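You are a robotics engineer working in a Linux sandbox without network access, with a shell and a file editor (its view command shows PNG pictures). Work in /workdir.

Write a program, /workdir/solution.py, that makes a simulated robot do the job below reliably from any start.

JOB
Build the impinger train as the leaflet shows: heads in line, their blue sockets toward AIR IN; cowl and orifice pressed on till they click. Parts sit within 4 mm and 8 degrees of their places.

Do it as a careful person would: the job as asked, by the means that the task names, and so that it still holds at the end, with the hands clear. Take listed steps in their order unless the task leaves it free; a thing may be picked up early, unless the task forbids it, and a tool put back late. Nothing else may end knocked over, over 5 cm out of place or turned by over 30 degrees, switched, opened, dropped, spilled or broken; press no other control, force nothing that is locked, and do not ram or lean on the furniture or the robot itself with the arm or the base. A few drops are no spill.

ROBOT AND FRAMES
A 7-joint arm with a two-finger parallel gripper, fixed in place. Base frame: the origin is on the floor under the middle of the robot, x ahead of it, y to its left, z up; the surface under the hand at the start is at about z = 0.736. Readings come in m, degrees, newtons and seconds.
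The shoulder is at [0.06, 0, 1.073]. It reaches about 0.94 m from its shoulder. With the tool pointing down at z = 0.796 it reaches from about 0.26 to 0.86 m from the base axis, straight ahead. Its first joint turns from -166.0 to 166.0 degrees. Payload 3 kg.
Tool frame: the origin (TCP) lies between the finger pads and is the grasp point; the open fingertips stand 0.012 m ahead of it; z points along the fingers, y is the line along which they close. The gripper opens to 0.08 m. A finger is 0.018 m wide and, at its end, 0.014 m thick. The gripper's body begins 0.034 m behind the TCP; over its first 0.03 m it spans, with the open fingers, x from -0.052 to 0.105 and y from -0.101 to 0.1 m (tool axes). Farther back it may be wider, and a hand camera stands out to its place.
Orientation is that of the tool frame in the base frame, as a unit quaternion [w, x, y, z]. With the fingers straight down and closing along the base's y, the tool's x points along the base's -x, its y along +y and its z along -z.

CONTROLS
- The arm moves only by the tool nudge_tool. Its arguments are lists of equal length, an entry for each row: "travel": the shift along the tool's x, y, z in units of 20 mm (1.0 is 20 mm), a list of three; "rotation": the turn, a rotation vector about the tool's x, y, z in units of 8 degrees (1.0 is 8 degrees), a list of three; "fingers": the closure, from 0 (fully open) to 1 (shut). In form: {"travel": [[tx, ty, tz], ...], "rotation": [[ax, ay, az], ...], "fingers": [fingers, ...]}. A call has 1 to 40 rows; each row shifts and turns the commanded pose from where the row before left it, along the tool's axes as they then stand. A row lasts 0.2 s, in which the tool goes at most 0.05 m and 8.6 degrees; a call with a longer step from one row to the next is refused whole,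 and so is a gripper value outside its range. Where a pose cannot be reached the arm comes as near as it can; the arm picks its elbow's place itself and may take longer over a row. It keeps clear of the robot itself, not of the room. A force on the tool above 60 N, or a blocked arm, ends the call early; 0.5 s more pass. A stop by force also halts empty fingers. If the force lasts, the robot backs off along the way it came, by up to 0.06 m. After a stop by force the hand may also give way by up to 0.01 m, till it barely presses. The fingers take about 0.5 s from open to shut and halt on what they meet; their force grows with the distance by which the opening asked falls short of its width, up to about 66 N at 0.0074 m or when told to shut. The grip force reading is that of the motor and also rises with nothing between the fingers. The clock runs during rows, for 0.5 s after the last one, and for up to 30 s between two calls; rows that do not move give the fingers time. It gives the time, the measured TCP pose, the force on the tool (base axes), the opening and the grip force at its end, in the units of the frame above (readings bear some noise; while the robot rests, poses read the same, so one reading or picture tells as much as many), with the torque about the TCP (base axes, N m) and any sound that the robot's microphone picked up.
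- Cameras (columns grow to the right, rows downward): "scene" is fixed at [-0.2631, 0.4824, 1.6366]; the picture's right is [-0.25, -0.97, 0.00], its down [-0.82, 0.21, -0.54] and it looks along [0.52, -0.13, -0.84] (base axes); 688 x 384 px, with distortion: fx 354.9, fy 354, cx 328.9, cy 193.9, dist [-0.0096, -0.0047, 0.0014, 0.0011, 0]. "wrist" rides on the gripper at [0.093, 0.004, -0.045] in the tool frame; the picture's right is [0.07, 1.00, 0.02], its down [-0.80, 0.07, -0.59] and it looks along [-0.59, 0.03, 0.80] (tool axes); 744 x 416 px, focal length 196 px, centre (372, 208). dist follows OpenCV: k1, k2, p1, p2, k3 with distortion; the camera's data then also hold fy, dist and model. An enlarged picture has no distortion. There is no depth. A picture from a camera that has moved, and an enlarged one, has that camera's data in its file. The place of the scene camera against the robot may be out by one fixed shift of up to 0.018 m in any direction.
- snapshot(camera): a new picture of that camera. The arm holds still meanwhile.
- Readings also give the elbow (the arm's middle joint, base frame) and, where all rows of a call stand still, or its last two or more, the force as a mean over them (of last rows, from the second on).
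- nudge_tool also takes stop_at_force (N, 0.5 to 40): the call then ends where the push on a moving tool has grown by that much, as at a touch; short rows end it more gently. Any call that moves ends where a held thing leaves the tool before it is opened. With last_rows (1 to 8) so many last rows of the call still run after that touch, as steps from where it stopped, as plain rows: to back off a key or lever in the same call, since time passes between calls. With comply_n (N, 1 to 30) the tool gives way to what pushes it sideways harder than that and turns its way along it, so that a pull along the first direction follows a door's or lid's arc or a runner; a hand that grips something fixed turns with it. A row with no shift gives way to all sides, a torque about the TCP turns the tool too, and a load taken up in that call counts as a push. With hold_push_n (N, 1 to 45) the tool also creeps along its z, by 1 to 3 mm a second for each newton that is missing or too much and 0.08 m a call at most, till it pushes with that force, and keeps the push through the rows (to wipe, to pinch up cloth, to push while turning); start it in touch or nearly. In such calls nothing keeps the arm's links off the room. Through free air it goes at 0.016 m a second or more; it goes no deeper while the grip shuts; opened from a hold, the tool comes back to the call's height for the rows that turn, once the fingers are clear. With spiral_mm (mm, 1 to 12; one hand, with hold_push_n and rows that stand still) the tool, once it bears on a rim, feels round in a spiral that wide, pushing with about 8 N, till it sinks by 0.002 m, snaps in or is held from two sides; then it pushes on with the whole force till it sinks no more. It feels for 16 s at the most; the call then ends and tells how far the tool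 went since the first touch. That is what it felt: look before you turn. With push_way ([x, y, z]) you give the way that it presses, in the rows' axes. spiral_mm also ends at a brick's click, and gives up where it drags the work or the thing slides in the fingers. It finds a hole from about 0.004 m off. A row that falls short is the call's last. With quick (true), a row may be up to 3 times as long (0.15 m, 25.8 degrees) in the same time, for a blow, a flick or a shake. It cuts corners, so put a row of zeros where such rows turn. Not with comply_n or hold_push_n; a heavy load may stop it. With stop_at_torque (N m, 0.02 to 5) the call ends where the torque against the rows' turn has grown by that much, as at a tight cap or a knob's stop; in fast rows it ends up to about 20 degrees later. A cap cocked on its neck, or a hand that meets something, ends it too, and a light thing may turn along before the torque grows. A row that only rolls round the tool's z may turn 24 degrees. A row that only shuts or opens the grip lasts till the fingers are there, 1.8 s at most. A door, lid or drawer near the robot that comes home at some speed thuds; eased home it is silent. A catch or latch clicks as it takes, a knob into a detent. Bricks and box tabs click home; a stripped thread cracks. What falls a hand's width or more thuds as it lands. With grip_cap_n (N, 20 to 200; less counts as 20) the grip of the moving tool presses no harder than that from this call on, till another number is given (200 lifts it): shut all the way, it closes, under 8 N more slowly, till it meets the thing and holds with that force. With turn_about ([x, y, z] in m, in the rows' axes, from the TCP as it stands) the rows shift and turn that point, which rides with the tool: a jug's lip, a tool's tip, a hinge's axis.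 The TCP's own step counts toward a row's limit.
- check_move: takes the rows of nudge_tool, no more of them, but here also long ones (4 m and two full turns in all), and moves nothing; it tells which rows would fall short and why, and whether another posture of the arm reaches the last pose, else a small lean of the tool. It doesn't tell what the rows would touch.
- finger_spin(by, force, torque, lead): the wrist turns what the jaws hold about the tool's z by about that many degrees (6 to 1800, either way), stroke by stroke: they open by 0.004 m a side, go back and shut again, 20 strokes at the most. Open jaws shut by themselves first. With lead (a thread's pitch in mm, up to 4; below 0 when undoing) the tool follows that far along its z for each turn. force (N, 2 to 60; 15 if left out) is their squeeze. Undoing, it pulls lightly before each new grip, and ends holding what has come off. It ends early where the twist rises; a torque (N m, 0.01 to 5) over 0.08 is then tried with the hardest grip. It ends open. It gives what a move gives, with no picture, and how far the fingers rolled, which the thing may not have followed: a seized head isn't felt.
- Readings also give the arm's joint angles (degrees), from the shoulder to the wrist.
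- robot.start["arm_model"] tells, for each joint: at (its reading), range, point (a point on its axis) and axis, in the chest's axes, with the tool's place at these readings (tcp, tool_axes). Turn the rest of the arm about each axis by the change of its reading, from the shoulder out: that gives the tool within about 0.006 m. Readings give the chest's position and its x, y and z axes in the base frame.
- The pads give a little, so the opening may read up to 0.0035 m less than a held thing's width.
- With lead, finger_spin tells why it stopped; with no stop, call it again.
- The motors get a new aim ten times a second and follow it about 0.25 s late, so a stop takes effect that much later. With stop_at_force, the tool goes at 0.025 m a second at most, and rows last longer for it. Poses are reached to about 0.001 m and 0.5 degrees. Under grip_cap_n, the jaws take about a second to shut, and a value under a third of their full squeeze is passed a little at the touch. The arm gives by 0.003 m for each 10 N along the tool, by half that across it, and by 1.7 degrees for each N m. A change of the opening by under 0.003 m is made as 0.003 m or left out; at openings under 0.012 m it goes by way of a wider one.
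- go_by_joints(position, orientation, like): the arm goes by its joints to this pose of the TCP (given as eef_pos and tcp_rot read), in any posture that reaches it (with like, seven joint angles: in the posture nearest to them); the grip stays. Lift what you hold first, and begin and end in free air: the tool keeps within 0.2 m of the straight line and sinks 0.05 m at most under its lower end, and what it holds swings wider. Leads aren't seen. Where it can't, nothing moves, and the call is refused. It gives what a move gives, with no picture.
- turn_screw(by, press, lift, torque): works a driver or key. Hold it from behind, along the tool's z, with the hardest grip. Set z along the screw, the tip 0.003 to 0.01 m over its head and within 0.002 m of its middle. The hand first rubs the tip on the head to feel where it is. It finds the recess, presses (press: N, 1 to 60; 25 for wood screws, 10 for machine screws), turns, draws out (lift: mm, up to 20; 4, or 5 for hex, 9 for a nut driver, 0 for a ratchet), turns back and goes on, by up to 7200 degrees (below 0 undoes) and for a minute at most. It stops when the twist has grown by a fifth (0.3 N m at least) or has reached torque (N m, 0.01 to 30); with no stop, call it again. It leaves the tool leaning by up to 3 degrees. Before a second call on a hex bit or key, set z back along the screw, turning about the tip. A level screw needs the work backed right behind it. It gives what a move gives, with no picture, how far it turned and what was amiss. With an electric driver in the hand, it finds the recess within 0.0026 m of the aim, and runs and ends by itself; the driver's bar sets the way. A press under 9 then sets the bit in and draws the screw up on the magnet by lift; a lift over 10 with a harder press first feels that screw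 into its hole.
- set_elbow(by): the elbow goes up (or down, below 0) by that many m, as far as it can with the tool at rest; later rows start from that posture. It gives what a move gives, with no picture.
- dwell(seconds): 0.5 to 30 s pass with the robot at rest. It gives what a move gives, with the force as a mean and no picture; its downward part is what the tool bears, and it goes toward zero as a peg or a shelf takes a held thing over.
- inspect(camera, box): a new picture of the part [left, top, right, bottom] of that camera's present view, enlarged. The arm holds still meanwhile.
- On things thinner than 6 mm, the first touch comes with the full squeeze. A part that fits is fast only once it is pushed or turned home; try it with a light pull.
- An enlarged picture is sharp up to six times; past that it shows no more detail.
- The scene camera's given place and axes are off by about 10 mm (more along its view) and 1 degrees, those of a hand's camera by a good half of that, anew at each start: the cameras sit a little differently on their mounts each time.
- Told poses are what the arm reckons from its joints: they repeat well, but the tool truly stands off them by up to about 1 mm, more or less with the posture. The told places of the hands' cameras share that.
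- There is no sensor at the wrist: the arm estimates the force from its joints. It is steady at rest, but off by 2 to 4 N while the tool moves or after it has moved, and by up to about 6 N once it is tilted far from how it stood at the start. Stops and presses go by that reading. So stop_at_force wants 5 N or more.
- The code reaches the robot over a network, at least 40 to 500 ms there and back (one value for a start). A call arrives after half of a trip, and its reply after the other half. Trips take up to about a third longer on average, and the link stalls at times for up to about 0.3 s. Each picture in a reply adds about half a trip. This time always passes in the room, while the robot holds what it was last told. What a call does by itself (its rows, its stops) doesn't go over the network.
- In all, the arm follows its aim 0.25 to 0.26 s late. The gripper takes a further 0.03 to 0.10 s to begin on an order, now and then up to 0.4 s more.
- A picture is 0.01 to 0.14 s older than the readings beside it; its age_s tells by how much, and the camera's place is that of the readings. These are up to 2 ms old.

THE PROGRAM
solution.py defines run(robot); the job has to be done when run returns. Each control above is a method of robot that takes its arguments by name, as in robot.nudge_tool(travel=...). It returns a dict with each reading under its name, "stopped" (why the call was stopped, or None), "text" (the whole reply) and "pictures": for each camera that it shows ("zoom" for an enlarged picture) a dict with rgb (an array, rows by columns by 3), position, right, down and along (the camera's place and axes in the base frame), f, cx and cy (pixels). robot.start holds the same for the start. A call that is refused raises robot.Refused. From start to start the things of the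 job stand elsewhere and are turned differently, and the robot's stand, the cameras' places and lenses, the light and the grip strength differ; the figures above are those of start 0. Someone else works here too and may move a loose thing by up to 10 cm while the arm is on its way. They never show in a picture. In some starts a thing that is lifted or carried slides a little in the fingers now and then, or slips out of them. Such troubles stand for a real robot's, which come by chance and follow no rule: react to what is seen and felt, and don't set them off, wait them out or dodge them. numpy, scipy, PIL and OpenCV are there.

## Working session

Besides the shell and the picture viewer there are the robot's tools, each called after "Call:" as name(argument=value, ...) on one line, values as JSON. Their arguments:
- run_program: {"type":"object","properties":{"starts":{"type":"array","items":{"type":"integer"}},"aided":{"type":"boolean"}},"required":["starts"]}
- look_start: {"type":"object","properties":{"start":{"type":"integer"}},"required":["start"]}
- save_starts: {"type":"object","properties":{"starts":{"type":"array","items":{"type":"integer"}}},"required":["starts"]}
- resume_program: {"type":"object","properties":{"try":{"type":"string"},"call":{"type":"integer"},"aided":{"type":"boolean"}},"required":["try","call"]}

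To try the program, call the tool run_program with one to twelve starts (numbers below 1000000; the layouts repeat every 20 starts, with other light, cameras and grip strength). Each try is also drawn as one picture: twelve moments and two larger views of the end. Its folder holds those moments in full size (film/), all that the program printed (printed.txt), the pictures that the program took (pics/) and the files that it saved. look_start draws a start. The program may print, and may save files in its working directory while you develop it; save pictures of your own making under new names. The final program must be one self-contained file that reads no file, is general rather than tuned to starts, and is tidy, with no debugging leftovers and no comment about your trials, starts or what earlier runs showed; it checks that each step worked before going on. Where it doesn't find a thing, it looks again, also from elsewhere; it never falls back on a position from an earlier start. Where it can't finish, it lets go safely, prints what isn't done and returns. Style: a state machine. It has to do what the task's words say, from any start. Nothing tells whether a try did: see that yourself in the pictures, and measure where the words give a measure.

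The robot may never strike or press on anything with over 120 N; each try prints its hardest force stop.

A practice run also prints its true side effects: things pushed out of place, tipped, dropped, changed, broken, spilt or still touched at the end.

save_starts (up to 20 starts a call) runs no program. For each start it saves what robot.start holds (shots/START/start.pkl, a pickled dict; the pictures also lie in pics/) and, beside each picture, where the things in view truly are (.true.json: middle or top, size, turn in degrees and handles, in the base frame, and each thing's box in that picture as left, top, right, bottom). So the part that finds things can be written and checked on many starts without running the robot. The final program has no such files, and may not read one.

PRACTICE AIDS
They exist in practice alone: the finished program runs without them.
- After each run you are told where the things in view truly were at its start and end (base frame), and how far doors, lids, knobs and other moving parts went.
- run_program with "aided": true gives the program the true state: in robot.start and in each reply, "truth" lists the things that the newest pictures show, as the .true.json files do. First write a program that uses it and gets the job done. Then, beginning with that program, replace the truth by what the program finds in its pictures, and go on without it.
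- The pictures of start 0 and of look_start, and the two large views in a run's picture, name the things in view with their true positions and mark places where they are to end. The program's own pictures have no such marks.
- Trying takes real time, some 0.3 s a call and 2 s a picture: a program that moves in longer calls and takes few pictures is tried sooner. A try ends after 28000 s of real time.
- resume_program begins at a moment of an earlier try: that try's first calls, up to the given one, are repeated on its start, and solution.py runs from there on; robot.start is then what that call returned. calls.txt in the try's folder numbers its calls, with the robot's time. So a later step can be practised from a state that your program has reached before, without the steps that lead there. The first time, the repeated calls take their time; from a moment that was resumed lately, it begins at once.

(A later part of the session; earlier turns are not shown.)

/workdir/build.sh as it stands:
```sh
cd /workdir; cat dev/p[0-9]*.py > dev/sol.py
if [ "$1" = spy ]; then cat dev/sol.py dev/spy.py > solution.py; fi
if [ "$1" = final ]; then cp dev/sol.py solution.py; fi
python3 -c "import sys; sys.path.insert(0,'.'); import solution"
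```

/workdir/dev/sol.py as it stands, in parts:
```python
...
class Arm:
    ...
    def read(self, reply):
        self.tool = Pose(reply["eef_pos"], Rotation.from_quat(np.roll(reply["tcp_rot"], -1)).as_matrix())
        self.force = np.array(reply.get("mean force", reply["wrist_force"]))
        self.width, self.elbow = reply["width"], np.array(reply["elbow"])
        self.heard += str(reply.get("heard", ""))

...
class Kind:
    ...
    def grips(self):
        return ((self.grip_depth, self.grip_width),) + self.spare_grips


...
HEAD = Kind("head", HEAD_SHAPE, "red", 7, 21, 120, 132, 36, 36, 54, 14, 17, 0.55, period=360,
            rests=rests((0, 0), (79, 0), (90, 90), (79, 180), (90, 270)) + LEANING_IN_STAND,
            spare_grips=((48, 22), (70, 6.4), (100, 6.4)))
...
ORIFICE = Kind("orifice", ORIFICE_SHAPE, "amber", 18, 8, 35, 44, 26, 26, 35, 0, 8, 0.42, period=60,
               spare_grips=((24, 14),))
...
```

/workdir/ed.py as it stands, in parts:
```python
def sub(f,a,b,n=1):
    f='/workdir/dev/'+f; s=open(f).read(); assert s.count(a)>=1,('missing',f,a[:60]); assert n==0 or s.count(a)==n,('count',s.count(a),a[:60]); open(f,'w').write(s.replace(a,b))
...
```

```bash
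cd /workdir && grep -n "PINCHES" dev/p*.py && cat dev/p5_arm.py && cat ed.py
```

```text
dev/p6_kit.py:55:PINCHES = {HEAD: (-6, 13), ORIFICE: (27, 20)}  # (depth, width) for setting it straight: by its sockets, by the tube
dev/p8_job.py:594:        depth, width = PINCHES.get(part.kind, part.kind.grips[0])


# ---------------------------------------------------------------- the arm

class Halted(Exception):
    """A move did not reach its end."""


def polar(pose):
    """Azimuth, radius and height of a tool pose about the shoulder, then its twist, pitch and roll."""
    yaw, pitch, roll = tool_angles(pose.R)
    twist = wrap(yaw - azimuth(pose.p) - 45) + 45
    return np.array([azimuth(pose.p), apart(pose.p, SHOULDER), pose.p[2], twist, pitch, roll])


def from_polar(angle, radius, z, twist=0.0, pitch=0.0, roll=0.0):
    return Pose(at_height(SHOULDER, z) + radius * heading(angle), tool_axes(angle + twist, pitch, roll))


def posture(pose):
    """Place of the wrist and direction of the forearm for a tool pose, with the elbow up."""
    upper, lower, crook = 0.3266, 0.3928, np.radians(12.1)
    axis, hub = pose.R[:, 2], pose.out([0, 0, -0.205])
    forearm = unit(hub - SHOULDER)
    for _ in range(5):
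        wrist = hub - 0.088 * unit(forearm - axis * (forearm @ axis))
        span = np.linalg.norm(wrist - SHOULDER)
        dip = (np.arccos(np.clip((lower ** 2 + span ** 2 - upper ** 2) / (2 * lower * span), -1, 1))
               + crook - np.arcsin((wrist[2] - SHOULDER[2]) / span))
        forearm = heading(azimuth(wrist)) * np.cos(dip) - UP * np.sin(dip)
    return wrist, forearm


def overreach(pose):
    """By how much the arm is too short for a tool pose."""
    return max(np.linalg.norm(posture(pose)[0] - SHOULDER) - 0.711, 0.0)


def reachable(pose):
    """Whether the arm gets there without overstretching, or rolling its wrist over."""
    wrist, forearm = posture(pose)
    bend = np.cross(forearm, pose.R[:, 2])
    unrolled = unit(bend) @ heading(azimuth(wrist) + 90)
    last_joint = wrap(bearing(bend @ pose.R) - 135) + 45
    return (unrolled > (0.7 if np.linalg.norm(bend) < 0.4 else -0.3) and not overreach(pose)
            and all(-112 < twist < 202 for twist in (polar(pose)[3], last_joint)))


def drawn_in(pose):
    """The pose, moved toward the robot as far as its reach calls for."""
    for _ in range(2):
        pose = pose.shifted(-1.05 * overreach(pose) * heading(azimuth(pose.p)))
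    return pose


def arc(start, end):
    """Poses from start to end, round the shoulder, easing in and out, and slower downward."""
    a, b = polar(start), polar(end)
    d = b - a
    length = np.linalg.norm([np.radians(d[0]) * max(a[1], b[1]), d[1], max(d[2], -1.7 * d[2])])
    angle = np.hypot(d[0] + d[3], d[4]) + abs(d[5])
    share = np.linspace(0, 1, int(1.3 * max(length / 0.035, angle / 8.4)) + 2)[1:]
    share -= 0.3 * np.sin(2 * np.pi * share) / (2 * np.pi)
    return [drawn_in(from_polar(*row)) for row in a + share[:, None] * d]


def route(*stops):
    return [pose for start, end in zip(stops, stops[1:]) for pose in arc(start, end)]


class Arm:
    """Moves the tool to poses of the base frame and takes pictures with the hand camera."""
    FULL_OPENING = 0.08

    def __init__(self, robot):
        self.robot = robot
        self.heard = ""
        self.read(robot.start)
        self.aim = self.tool
        self.opening = self.FULL_OPENING
        self.lens = Lens(robot.start["pictures"]["wrist"])
        self.mount = self.tool.inverse() @ self.lens.told
        self.correction = Pose(np.zeros(3))

    def read(self, reply):
        self.tool = Pose(reply["eef_pos"], Rotation.from_quat(np.roll(reply["tcp_rot"], -1)).as_matrix())
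        self.force = np.array(reply.get("mean force", reply["wrist_force"]))
        self.width, self.elbow = reply["width"], np.array(reply["elbow"])
        self.heard += str(reply.get("heard", ""))

    def send(self, poses, **options):
        """Runs through the poses; raises Halted where that ends early."""
        for first in range(0, len(poses), 40):
            chain = [self.aim] + poses[first:first + 40]
            rows = [a.inverse() @ b for a, b in zip(chain, chain[1:])]
            reply = self.robot.nudge_tool(
                travel=[(row.p / 0.02).tolist() for row in rows],
                rotation=[(Rotation.from_matrix(row.R).as_rotvec(degrees=True) / 8).tolist() for row in rows],
                fingers=[float(np.clip(1 - self.opening / self.FULL_OPENING, 0, 1))] * len(rows), **options)
            self.read(reply)
            self.aim = chain[-1]
            if reply["stopped"] or "out of reach" in reply["text"]:
                self.aim = self.tool
                raise Halted(reply["stopped"] or "out of reach")

    def raise_elbow(self):
        """Brings the elbow back up if it has sagged to one side."""
        sideways = heading(azimuth(self.tool.out([0, 0, -0.2])) + 90)
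        if abs((self.elbow - SHOULDER) @ sideways) > 0.12:
            self.read(self.robot.set_elbow(by=0.2))
            self.aim = self.tool

    def move(self, *goals):
        """Goes through free air to each of the goals in turn, and settles."""
        self.raise_elbow()
        poses = route(self.aim, *goals)
        self.send(poses + poses[-1:])
        if np.linalg.norm(self.tool.p - self.aim.p) > 3 * MM or self.tool.angle_to(self.aim) > 1.5:
            self.aim = self.tool
            self.send(arc(self.aim, poses[-1]) + poses[-1:])

    def shift(self, by, step, **options):
        """Goes straight by so much, in rows of that step at most."""
        count = int(np.linalg.norm(by) / step) + 1
        self.send([self.aim.shifted(by * (i + 1) / count) for i in range(count)], **options)

    def feel(self, by, step, force=8.0):
        """Like shift, but stops at a touch; tells whether there was one."""
        aim, tool = self.aim, self.tool
        try:
            self.shift(by, step, stop_at_force=force)
        except Halted as why:
            if "reach" in str(why):
                raise
            self.aim = aim.shifted(unit(by) * (unit(by) @ (self.tool.p - tool.p)))
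            return True
        return False

    def grip(self, opening):
        self.opening = opening
        self.send([self.aim] * 3)

    def rest(self, seconds):
        self.read(self.robot.dwell(seconds=seconds))

    @property
    def camera(self):
        """The hand camera in the tool's frame."""
        return self.mount @ self.correction

    def watching(self, point, height, lean, axes):
        """The tool pose with these axes from which the camera looks down on a point, leaning by so many degrees."""
        eye = point + height * (UP - heading(tool_angles(axes)[0]) * np.tan(np.radians(lean)))
        return Pose(eye - axes @ self.camera.p, axes)

    def near_edge(self, axes):
        """Tangent of the lean at which the camera's view begins."""
        ray = axes @ self.camera.R @ [0, -self.lens.centre[1] / self.lens.f[1], 1]
        return ray @ heading(tool_angles(axes)[0]) / -ray[2]

    def boxes(self, opening):
        """Low and high corners (mm, tool frame) of the boxes round one half of the hand, the finger's pad first."""
        half, (x, _, z) = opening / 2 / MM, self.camera.p / MM
        return np.array([
            [(-9, half, -6), (9, half + 14, 12)],
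            [(-11, half + 4, -18), (11, half + 23, -6)],
            [(-12, half + 8, -34), (12, half + 35, -18)],
            [(-36, -1, -44), (36, 102, -34)],
            [(-52, -1, -120), (40, 104, -44)],
            [(30, -1, -120), (x + 22, 28, z + 12)],
            [(-70, -1, -300), (70, 70, -120)]])

    def lowest(self, tool, opening):
        """Height of the hand's lowest point at a pose."""
        slope = np.array([tool.R[2, 0], -abs(tool.R[2, 1]), tool.R[2, 2]])
        return tool.p[2] + (self.boxes(opening) * slope).min(1).sum(1).min() * MM

    def clearance(self, tool, opening, points):
        """Least distance from the hand and wrist at a pose to the points; below zero where it would hit one."""
        wrist, forearm = posture(tool)
        to_arm = np.linalg.norm(points[:, None] - [wrist, wrist - 0.1 * forearm], axis=2).min(initial=1) - 0.09
        low, high = self.boxes(opening).transpose(1, 0, 2)
        local = tool.into(points[apart(points, tool.p) < 0.3]) / MM
        local[:, 1] = np.abs(local[:, 1])
        beyond = np.maximum(low - local[:, None], local[:, None] - high)
        return (MM * np.linalg.norm(beyond.clip(0), axis=2) + MM * beyond.max(2).clip(None, 0)).min(initial=to_arm)

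    def picture(self, box):
        reply = self.robot.inspect(camera="wrist", box=[int(v) for v in box])
        self.heard += str(reply.get("heard", ""))
        return View(reply["pictures"]["zoom"], self.mount, self.correction, self.width)

    def look(self, points, margin):
        """An enlarged picture of these points and a margin round them."""
        points = np.reshape(points, (-1, 1, 3)) + margin * np.vstack([np.eye(3), -np.eye(3)])
        uv = self.lens.project(points.reshape(-1, 3), self.tool @ self.camera).clip(0, self.lens.size)
        half = np.maximum(np.ptp(uv, axis=0), self.lens.size / 6) / 2
        middle = ((uv.min(0) + uv.max(0)) / 2).clip(half, self.lens.size - half)
        return self.picture([*(middle - half), *(middle + half)])

    def look_ahead(self):
        """Two pictures that cover the bench under and beyond the hand."""
        return [self.picture(np.tile(self.lens.size, 2) * box) for box in ([.24, 0, .76, .52], [.25, .43, .75, .93])]
def sub(f,a,b,n=1):
    f='/workdir/dev/'+f; s=open(f).read(); assert s.count(a)>=1,('missing',f,a[:60]); assert n==0 or s.count(a)==n,('count',s.count(a),a[:60]); open(f,'w').write(s.replace(a,b))
def block(f,start,end,new):
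    f='/workdir/dev/'+f; s=open(f).read(); a=s.index(start); b=s.index(end,a+len(start)) if end else len(s); open(f,'w').write(s[:a]+new+s[b:])
```

```bash
cd /workdir && cat dev/p7_bench.py && cat dev/spy.py
```

```text
# ---------------------------------------------------------------- what is known of the bench

WORK_AREA = at_height(SHOULDER, 0) + level_grid(0.9, 0.9, 2.5 * MM)
WORK_AREA = WORK_AREA[(np.abs(apart(WORK_AREA, SHOULDER) - 0.56) < 0.34) & (WORK_AREA[:, 0] > -0.25)]


class Bench:
    """Where things are, as last seen."""

    def __init__(self):
        self.block = Part(BLOCK)
        self.train = plan_train(self.block)
        self.loose = []
        self.mistaken = []      # parts that a closer look did not bear out
        self.scale = None
        self.leaflet = np.zeros((0, 3))
        self.racks = np.zeros((0, 3))
        self.ground = ()        # places where there is sure to be bench, because things have stood round them

    @property
    def top(self):
        return self.block.pose.p[2] - BLOCK.length * self.scale

    @property
    def built(self):
        return [part for part in self.train if part.pose]

    @property
    def missing(self):
        return [part for part in self.train if not part.pose]

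    def at_depth(self, pose, depth):
        return pose.out(-depth * self.scale * UP)

    def skin(self, shape, pose):
        return pose.out(shape.skin * self.scale)

    def floor(self, part):
        return self.skin(part.kind.shape, part.pose)[:, 2].min()

    def showing(self, part):
        """The piece of a part's shape that stands out of its socket or rack."""
        if part.stray:
            return part.kind.shape
        if part.sockets:
            return part.kind.shape.above(-4 if part.kind is BOTTLE else -part.kind.proud)
        return part.kind.shape.above(-part.kind.bare)

    def obstacles(self, but=()):
        skins = [self.skin(part.kind.shape, part.pose) for part in self.built + self.loose if part not in but]
        return np.vstack([self.leaflet, self.racks, self.block.pose.out(BLOCK_TOP * self.scale)] + skins)

    def surroundings(self, part):
        """The obstacles round a part, filled in down to the level on which it rests."""
        tops = self.obstacles(but=[part])
        near = tops[apart(tops, part.pose.p) < 0.13][::2]
        points = np.vstack([tops] + [near - drop * UP for drop in (0.012, 0.024, 0.036) if part.stray])
        return points[points[:, 2] > self.floor(part) + 3 * MM]

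    def covers(self, part):
        """What may stand in front of a part."""
        reach = 0.2 if part is self.block else 0.1
        return [(other.kind.shape, other.pose) for other in self.built + self.loose
                if other is not part and apart(other.pose.p, part.pose.p) < reach]

    def seat(self, part):
        """The pose in which a part of the train belongs."""
        mouths = [host.pose.out([x * self.scale, 0, 0]) for host, x in part.sockets]
        yaw = bearing(mouths[1] - mouths[0]) if len(mouths) > 1 else self.block.pose.yaw
        return Pose.upright(np.mean(mouths, 0) + part.kind.proud * self.scale * UP, yaw)

    def seated(self, part):
        """Whether a part of the train, as last seen, is down in its socket and turned as it should be."""
        kind, seat = part.kind, self.seat(part)
        depth = LINK_SPAN if kind is LINK else kind.proud
        gap = np.linalg.norm(self.at_depth(part.pose, depth) - self.at_depth(seat, depth))
        turned = kind in (HEAD, LINK) and abs(wrap(part.pose.yaw - seat.yaw, kind.period)) > 4.5
        return gap < 3 * MM and not turned and (part.pose.tilt < 5 or kind not in (BOTTLE, HEAD))

    def started(self, part):
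        """Whether a part of the train, as last seen, stands in its socket, if not yet all the way down."""
        kind = part.kind
        gap = (self.at_depth(part.pose, kind.plug) - self.at_depth(self.seat(part), kind.proud)) / self.scale
        return np.hypot(*gap[:2]) < 3 and gap[2] < -2 and part.pose.tilt < 8

    def plumbed(self, part):
        """A part's pose, set upright about the place where its socket holds it."""
        depth = part.kind.plug - 7
        return Pose.upright(self.at_depth(part.pose, depth) + depth * self.scale * UP, part.pose.yaw)

    def out_of_line(self, head):
        return abs(wrap(head.pose.yaw - self.block.pose.yaw)) > 4.5

    def leans(self, part):
        return np.radians(part.pose.tilt) * part.kind.length > 2.7

    def faults(self):
        """What is amiss with the whole train, as last seen and heard."""
        for part in self.train:
            if part.kind is HEAD and self.out_of_line(part):
                yield "a head is out of line"
            if part.kind in WOBBLY and self.leans(part):
                yield f"the {part.kind.name} leans"
            if part.kind in CLICKING and not part.clicked:
                yield f"no click from the {part.kind.name}"

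    def stand_up(self, part):
        """Notes that a head has been turned into line, or a part on it set upright with all that is under it."""
        if part.kind is HEAD:
            part.pose = Pose.upright(part.pose.p, self.block.pose.yaw)
        else:
            self.stand_up(part.hosts[0])
            part.pose = part.pose and Pose.upright(self.seat(part).p, part.pose.yaw)

    def unseat(self, part):
        """Notes that a part is not in the train, and so neither is what was plugged into it."""
        part.pose = None
        for other in self.built:
            if part in other.hosts:
                self.unseat(other)

    def follow_block(self, views):
        """If the block has been moved, moves what is known of it and of the train along."""
        spotted = spot_block(views, self.block.pose.p[2], 0.35)
        if spotted and abs(spotted[1] / self.scale - 1) < 0.03:
            change = spotted[0] @ self.block.pose.inverse()
            corners = self.skin(BLOCK_SHAPE, self.block.pose)
            if apart(change.out(corners), corners).max() > 5 * MM:
                for part in [self.block] + self.built:
                    part.pose = change @ part.pose

    def sightings(self, views, kind, shape, attitude, height, area, count):
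        """Likely (pose, likeness) of a part in an attitude, with its tinted spot so high above the area's points."""
        spots = area * [1, 1, 0] + (self.top + height * self.scale) * UP
        reach = (15 if kind in (HEAD, CASSETTE, COWL) else 2) * self.scale
        spots = spots[sum(view.tinted_near(kind.tint, spots, reach) for view in views) > 1]
        period = (kind.period or 1) if abs(attitude[2, 2]) > 0.9 else 360
        postures = [Pose(np.zeros(3), turn(yaw * UP) @ attitude) @ Pose(kind.tint_depth * self.scale * UP)
                    for yaw in np.arange(0, period, 12)]
        return search(views, shape, postures, spots, self.scale, count)

    def strays(self, views, kind, near, reach):
        """Likely (likeness, part) of a part that has come to rest anyhow, within reach of a point."""
        area = WORK_AREA[apart(WORK_AREA, near) < reach]
        for tilt, spin, ledge in kind.rests:
            attitude = turn([0, tilt, 0]) @ turn(spin * UP)
            height = ledge - ((kind.shape.skin + kind.tint_depth * UP) @ attitude[2]).min()
            for pose, score in self.sightings(views, kind, kind.shape, attitude, height, area, 6):
                if score > 0.3:
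                    yield score - (0.18 if kind is BOTTLE else 0.05), Part(kind, pose, stray=True)

    def spot_loose(self, views, lost=None, strays=()):
        """Finds the parts that are still to be fitted; tells whether all were. Only a lost kind is not remembered."""
        needed = Counter(part.kind for part in self.missing)
        candidates = list(strays) + [(0.5, part) for part in self.loose if part.kind is not lost]
        for kind, count in needed.items():
            found = self.sightings(views, kind, kind.shape.above(-kind.bare), np.eye(3), kind.stored - kind.tint_depth,
                                   WORK_AREA, count + 8)
            least = 0.35 if kind is ORIFICE else 0.42
            candidates += [(score, Part(kind, pose)) for pose, score in found if score > least]
        self.loose = []
        for _, part in sorted(candidates, key=lambda candidate: -candidate[0]):
            if needed[part.kind] and self.room_for(part) and not self.ruled_out(part):
                needed[part.kind] -= 1
                self.loose.append(part)
        kept = [part for part in self.loose if not part.stray]
        self.ground = max(self.ground, between([part.pose.p for part in kept + [self.block]], 0.04), key=len)
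        self.racks = np.vstack([self.racks] + [
            self.at_depth(part.pose, part.kind.bare) + radius * self.scale * spokes(radius)
            for part in kept if part.kind is not BOTTLE for radius in (12, 24, 36)])
        return not any(needed.values())

    def coincide(self, part, other):
        """Whether two sightings of a kind are of one thing; a bottle that stands looks much like one that lies."""
        top, foot = (other.pose.into(self.at_depth(part.pose, depth)) / self.scale for depth in (8, BOTTLE.length - 8))
        return apart(other.pose.p, part.pose.p) < 20 * MM or part.kind is BOTTLE and BOTTLE_SHAPE.hides(top[None], foot)

    def room_for(self, part):
        """Whether a sighting is clear of the things that are known already."""
        others = [other for other in self.loose + self.built if other is not part]
        if any(other.kind is part.kind and self.coincide(part, other) for other in others):
            return False
        taken = np.vstack([self.leaflet] + [np.vstack([other.pose.p, self.skin(other.kind.shape, other.pose)])
                                            for other in others if other.kind is part.kind or not other.stray])
        gaps = (taken - self.at_depth(part.pose, part.kind.tint_depth)) * [1, 1, part.stray]
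        return np.linalg.norm(gaps, axis=1).min(initial=1) > (6 if part.stray else 12) * self.scale

    def ruled_out(self, part):
        """Whether closer looks have twice failed to find this sighting."""
        return sum(other.kind is part.kind and np.linalg.norm(other.pose.p - part.pose.p) < 10 * MM
                   and abs(other.pose.tilt - part.pose.tilt) < 5 for other in self.mistaken) > (not part.stray)

    def refit(self, part, views, reach, covers=()):
        """Updates a part's pose, at its height and within reach (mm) of the old one; tells whether it was there."""
        least = 0.35 if covers else part.kind.least
        shape, covers = self.showing(part), self.covers(part) + list(covers)
        wobbly = not part.stray and (part.kind in WOBBLY or bool(part.sockets) and part.kind in CLICKING)
        foot = Pose(self.at_depth(part.pose, part.kind.plug - 7))
        rest = foot.inverse() @ (part.pose if part.stray else self.plumbed(part))
        leans = level_grid(8, 8, 4) if wobbly else np.zeros((1, 3))
        twists = range(-24, 25, 12) if part.kind in (HEAD, ORIFICE) else (0,)
        guesses = [foot @ Pose(np.zeros(3), turn(lean + twist * UP)) @ rest for lean in leans for twist in twists]
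        grain = max(reach / 12, 0.6)
        guess, _ = best_match(views[-1], shape, guesses, self.scale, level_grid(reach, reach, grain) * MM,
                              0.7 * grain * MM, covers)
        lean = 3 if wobbly else 0 if part.kind is BLOCK else 0.2
        pose, score = fit_either(views, shape, part.pose, guess, self.scale,
                                 [3, 3, 0.1, lean, lean, 4 * bool(part.kind.period or part.stray)], foot, covers)
        if score > least:
            part.pose = pose
        return score > least

    def resolve(self, part, views):
        """Fits a part's whole pose to views from several sides; tells whether it was there."""
        shape, covers = self.showing(part), self.covers(part)
        swings = [np.mgrid[-1:2, -1:2, -1:2].reshape(3, -1).T * [10, 10, 5]]
        if part.stray:
            swings += [np.arange(15, 360, 15)[:, None] * axis for axis in (UP, part.pose.R[:, 2])]
            swings += [level_grid(45, 45, 15)]
        elif part.kind is HEAD:
            swings += [np.arange(-48, 49, 12)[:, None] * UP]
        pose, score = part.pose, -1.0
        for _ in range(4):
            start, middle = pose, Pose(pose.out(shape.skin.mean(0) * self.scale))
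            guesses = [[middle @ Pose(np.zeros(3), turn(swing)) @ middle.inverse() @ start for swing in group]
                       for group in swings]
            for guess in [start] + [g for group in guesses for g in likeliest(views, shape, group, self.scale, covers)]:
                fitted, likeness = fit(views, shape, guess, self.scale, [2, 2, 2, 4, 4, 4], 2.5, middle, covers)
                if likeness > score + 0.02:
                    pose, score = fitted, likeness
            if score > 0.7 or pose is start:
                break
        if score > part.kind.least + 0.04:
            part.pose = pose
        return part.pose is pose


# ================= development logging only
import pickle, time, traceback
OUT=[]; EV=[]; G={}
def say(*a): OUT.append(' '.join(str(x) for x in a))
def r1(v,k=1e3): return str(np.round(np.asarray(v,float)*k,1).tolist()).replace(',','')
NAME={'bottle':'impinger bottle','head':'impinger head','link':'amber link tube','drying tube':'drying tube','cassette':'inlet filter cassette','orifice':'brass orifice','cowl':'inlet cowl','cooling block':'cooling block'}
class Spy:
    def __init__(s,r): s._r=r; s.start=r.start; s.Refused=r.Refused; s.T=r.start.get('truth',[]); s.n=0; s.t=0
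    def __getattr__(s,name):
        def call(**kw):
            try: r=getattr(s._r,name)(**kw)
            except s.Refused as e: s.n+=1; say('   REFUSED',s.n,name,e); raise
            s.n+=1; s.t=r.get('time',s.t)
            if name=='set_elbow': say('   #%d SET_ELBOW'%s.n,r1(G['b'].arm.elbow),r1(r['elbow']),'moved',r1(G['b'].arm.tool.p-r['eef_pos']),r['joint angles'])
            if name=='inspect': s.T=r.get('truth',[]); EV.append(dict(ev='pic',n=s.n,T=s.T,w=G['b'].arm.width,state=G.get('state'),cam={k:v for k,v in r['pictures']['zoom'].items() if k!='rgb'}))
            elif r.get('stopped') or r.get('heard') or 'out of reach' in r['text'] and name!='set_elbow':
                say('   #%d'%s.n,'STOP',str(r.get('stopped')).replace('the force on the tool changed by as much as was asked; the commanded pose now lies on the','touch'+' '*200)[:150].strip(),'| heard',r.get('heard'),'F',r1(r['wrist_force'],1),'w',r1(r['width']),r1(r['eef_pos']),[l[:150] for l in r['text'].split('\n') if 'out of reach' in l] or '')
            return r
        return call
def truth_err(kind,pose):
    b=G['b'].bench; c=b.at_depth(pose,kind.length/2)
    t=min([t for t in G['r'].T if t['name']==NAME[kind.name]],key=lambda t:np.linalg.norm(c-t['centre']),default=None)
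    if not t: return 'tilt %.1f'%pose.tilt
    return 'err %s tilt %.1f/%s%s'%(r1(c-t['centre']),pose.tilt,t['tilt'],' dyaw %.1f'%wrap(pose.yaw-t['yaw'],kind.period) if kind.period else '')
_fit=fit
def fit(*a,**k):
    r=_fit(*a,**k); G.setdefault('sc',[]).append(round(r[1],2)); return r
def P2(p): return p and (p.p,p.R)
def snapshot():
    B=G['b']; b=B.bench
    return dict(n=G['r'].n,block=P2(b.block.pose),train=[P2(p.pose) for p in b.train],loose=[(p.kind.name,P2(p.pose)) for p in b.loose],scale=b.scale,held=P2(B.held),wanted=b.train.index(B.wanted) if B.wanted else None,corr=P2(B.arm.correction),mount=P2(B.arm.mount),tool=P2(B.arm.tool),aim=P2(B.arm.aim),opening=B.arm.opening,leaflet=b.leaflet,racks=b.racks)
def patch(cls,name,after,snap=False):
    f=getattr(cls,name)
    def g(s,*a,**k):
        G['sc']=[]
        if snap: EV.append(dict(snapshot(),ev=name))
        r=f(s,*a,**k); after(s,r,*a); return r
    g.__name__=name; setattr(cls,name,g)
patch(Bench,'refit',lambda s,r,part,*a: say('   #%d refit'%G['r'].n,part.kind.name,r,G['sc'],truth_err(part.kind,part.pose),('seat '+r1(part.pose.p-s.seat(part).p)) if part.sockets else ''),True)
patch(Builder,'see_held',lambda s,r,*a: say('   #%d held'%G['r'].n,r,G['sc'],r1(s.held.p),r1(np.degrees(s.held.R[:2,2]),1),truth_err(s.wanted.kind,s.carried)),True)
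patch(Bench,'spot_loose',lambda s,r,*a: say('   stock',r,len(s.leaflet),[(p.kind.name[:4],*np.round(p.pose.p[:2]*1e3).astype(int).tolist(),round(p.pose.tilt),round((p.pose.p[2]-s.top)*1e3)) for p in s.loose if p.stray],len(s.loose)))
patch(Arm,'feel',lambda s,r,*a: G['b'].held and say('   #%d feel'%G['r'].n,r,'off',r1(G['b'].offset()),'F',r1(s.force,1)))
patch(Arm,'grip',lambda s,r,*a: say('   #%d grip'%G['r'].n,r1(s.width)))
patch(Bench,'resolve',lambda s,r,part,*a: say('   #%d resolve'%G['r'].n,part.kind.name,r,max(G['sc']),truth_err(part.kind,part.pose),('seat '+r1(part.pose.p-s.seat(part).p)) if part.sockets else ''),True)
patch(Builder,'grasp',lambda s,r,*a: s.source.stray and say('   grasp %.0f'%r[0],r1(polar(r[1])[3:],1),'r %.2f'%polar(r[1])[1],'prospect %.0f'%s.prospect(r[1].inverse()@s.source.pose)))
_bear=Builder.bear
def bear(s,miss,done,most):
    L=[]
    def m():
        x=miss(); t='%.0f:%.1f'%(s.arm.force[2]-s.unloaded,x[2]*1e3)
        if not L or L[-1]!=t: L.append(t)
        return x
    _bear(s,m,done,most); m(); len(L)>1 and say('   bear',*L)
Builder.bear=bear
def state(name):
    f=getattr(Builder,name)
    def g(s,*a):
        G['state']=name; EV.append(dict(snapshot(),ev='state',state=name))
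        say('#%d t%.0f'%(G['r'].n,G['r'].t),name.upper(),'%s %d'%(s.wanted.kind.name,s.bench.train.index(s.wanted)) if s.wanted else '', np.round(polar(s.arm.tool)[3:]).astype(int) if name in('pick','insert') else ''); return f(s,*a)
    g.__name__=name; setattr(Builder,name,g)
names=list(Builder.__dict__)
for n in names[names.index('survey'):]:
    if not n.startswith('_') and n not in('bear','see_held','grasp','over_seat'): state(n)
def run(robot):
    G['r']=Spy(robot); G['b']=B=Builder(G['r'])
    try: B.run()
    except Exception: say(traceback.format_exc()); print(OUT[-1][-600:])
    open('log.txt','w').write('\n'.join(OUT)+'\n'); pickle.dump(EV,open('ev.pkl','wb'))
    print('again:',[(k[0].__name__,k[1] and B.bench.train.index(k[1]),v) for k,v in B.visits.items() if v>1])
```

```bash
cd /workdir && python3 - <<'P'
from ed import *
s=open('dev/p6_kit.py').read()
if 'ORIFICE: (27, 20)' in s:
    sub('p6_kit.py','PINCHES = {HEAD: (-6, 13), ORIFICE: (27, 20)}  # (depth, width) for setting it straight: by its sockets, by the tube','HEAD_PINCH = (-6, 13)  # depth and width at which a head is turned into line, by its two sockets')
    sub('p8_job.py','PINCHES.get(part.kind, part.kind.grips[0])','HEAD_PINCH if part is head else part.kind.grips[0]')
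P
bash build.sh spy && awk 'length>120' dev/sol.py; python3 -m pyflakes dev/sol.py 2>&1 | head
```

```text
python3.13: No module named pyflakes
```

```bash
cd /workdir && grep -n "PINCH" dev/p[0-9]*.py && bash build.sh final && python3 - <<'P'
import ast,re,collections
src=open('/workdir/solution.py').read(); t=ast.parse(src)
words=collections.Counter(re.findall(r'[A-Za-z_]\w*',re.sub(r'"""[\s\S]*?"""|#.*','',src)))
defs=set()
for n in ast.walk(t):
    if isinstance(n,(ast.FunctionDef,ast.ClassDef)): defs.add(n.name)
    elif isinstance(n,ast.Name) and isinstance(n.ctx,ast.Store): defs.add(n.id)
    elif isinstance(n,ast.Attribute) and isinstance(n.ctx,ast.Store): defs.add(n.attr)
    elif isinstance(n,ast.alias): defs.add(n.asname or n.name)
    elif isinstance(n,ast.arg): defs.add(n.arg)
print('unused:',[d for d in defs if words[d]<2]); print(len(src.splitlines()),'lines')
P
head -30 solution.py; grep -n "open(\|pickle\|truth\|print(" solution.py
```

```text
dev/p6_kit.py:55:HEAD_PINCH = (-6, 13)  # depth and width at which a head is turned into line, by its two sockets
dev/p8_job.py:594:        depth, width = HEAD_PINCH if part is head else part.kind.grips[0]
unused: ['__matmul__']
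1834 lines
"""Builds the impinger train: bottles, heads, links, cassette and drying tube, cowl and orifice."""
from collections import Counter
from contextlib import suppress
from dataclasses import dataclass, field
from itertools import combinations, product

import cv2
import numpy as np
from scipy.spatial import KDTree
from scipy.spatial.transform import Rotation

MM = 1e-3
UP = np.array([0.0, 0.0, 1.0])
TOOL_DOWN = np.diag([-1.0, 1.0, -1.0])
SHOULDER = np.array([0.06, 0.0, 1.073])
BENCH_HEIGHT = 0.74  # roughly; the true one is measured
SURVEY_HEIGHT = BENCH_HEIGHT + 0.37
SLACK = 9 * MM  # how much wider than a part the fingers open


# ---------------------------------------------------------------- geometry

def turn(vector):
    """Rotation matrix of a rotation vector in degrees."""
    return Rotation.from_rotvec(vector, degrees=True).as_matrix()


def heading(yaw):
    return np.array([np.cos(np.radians(yaw)), np.sin(np.radians(yaw)), 0.0])

1822:        print(f"Not done: {faults}." if faults else "The impinger train is built.")
1830:        print(f"Not done: {left}. The step '{state.__name__}' kept failing.")
```

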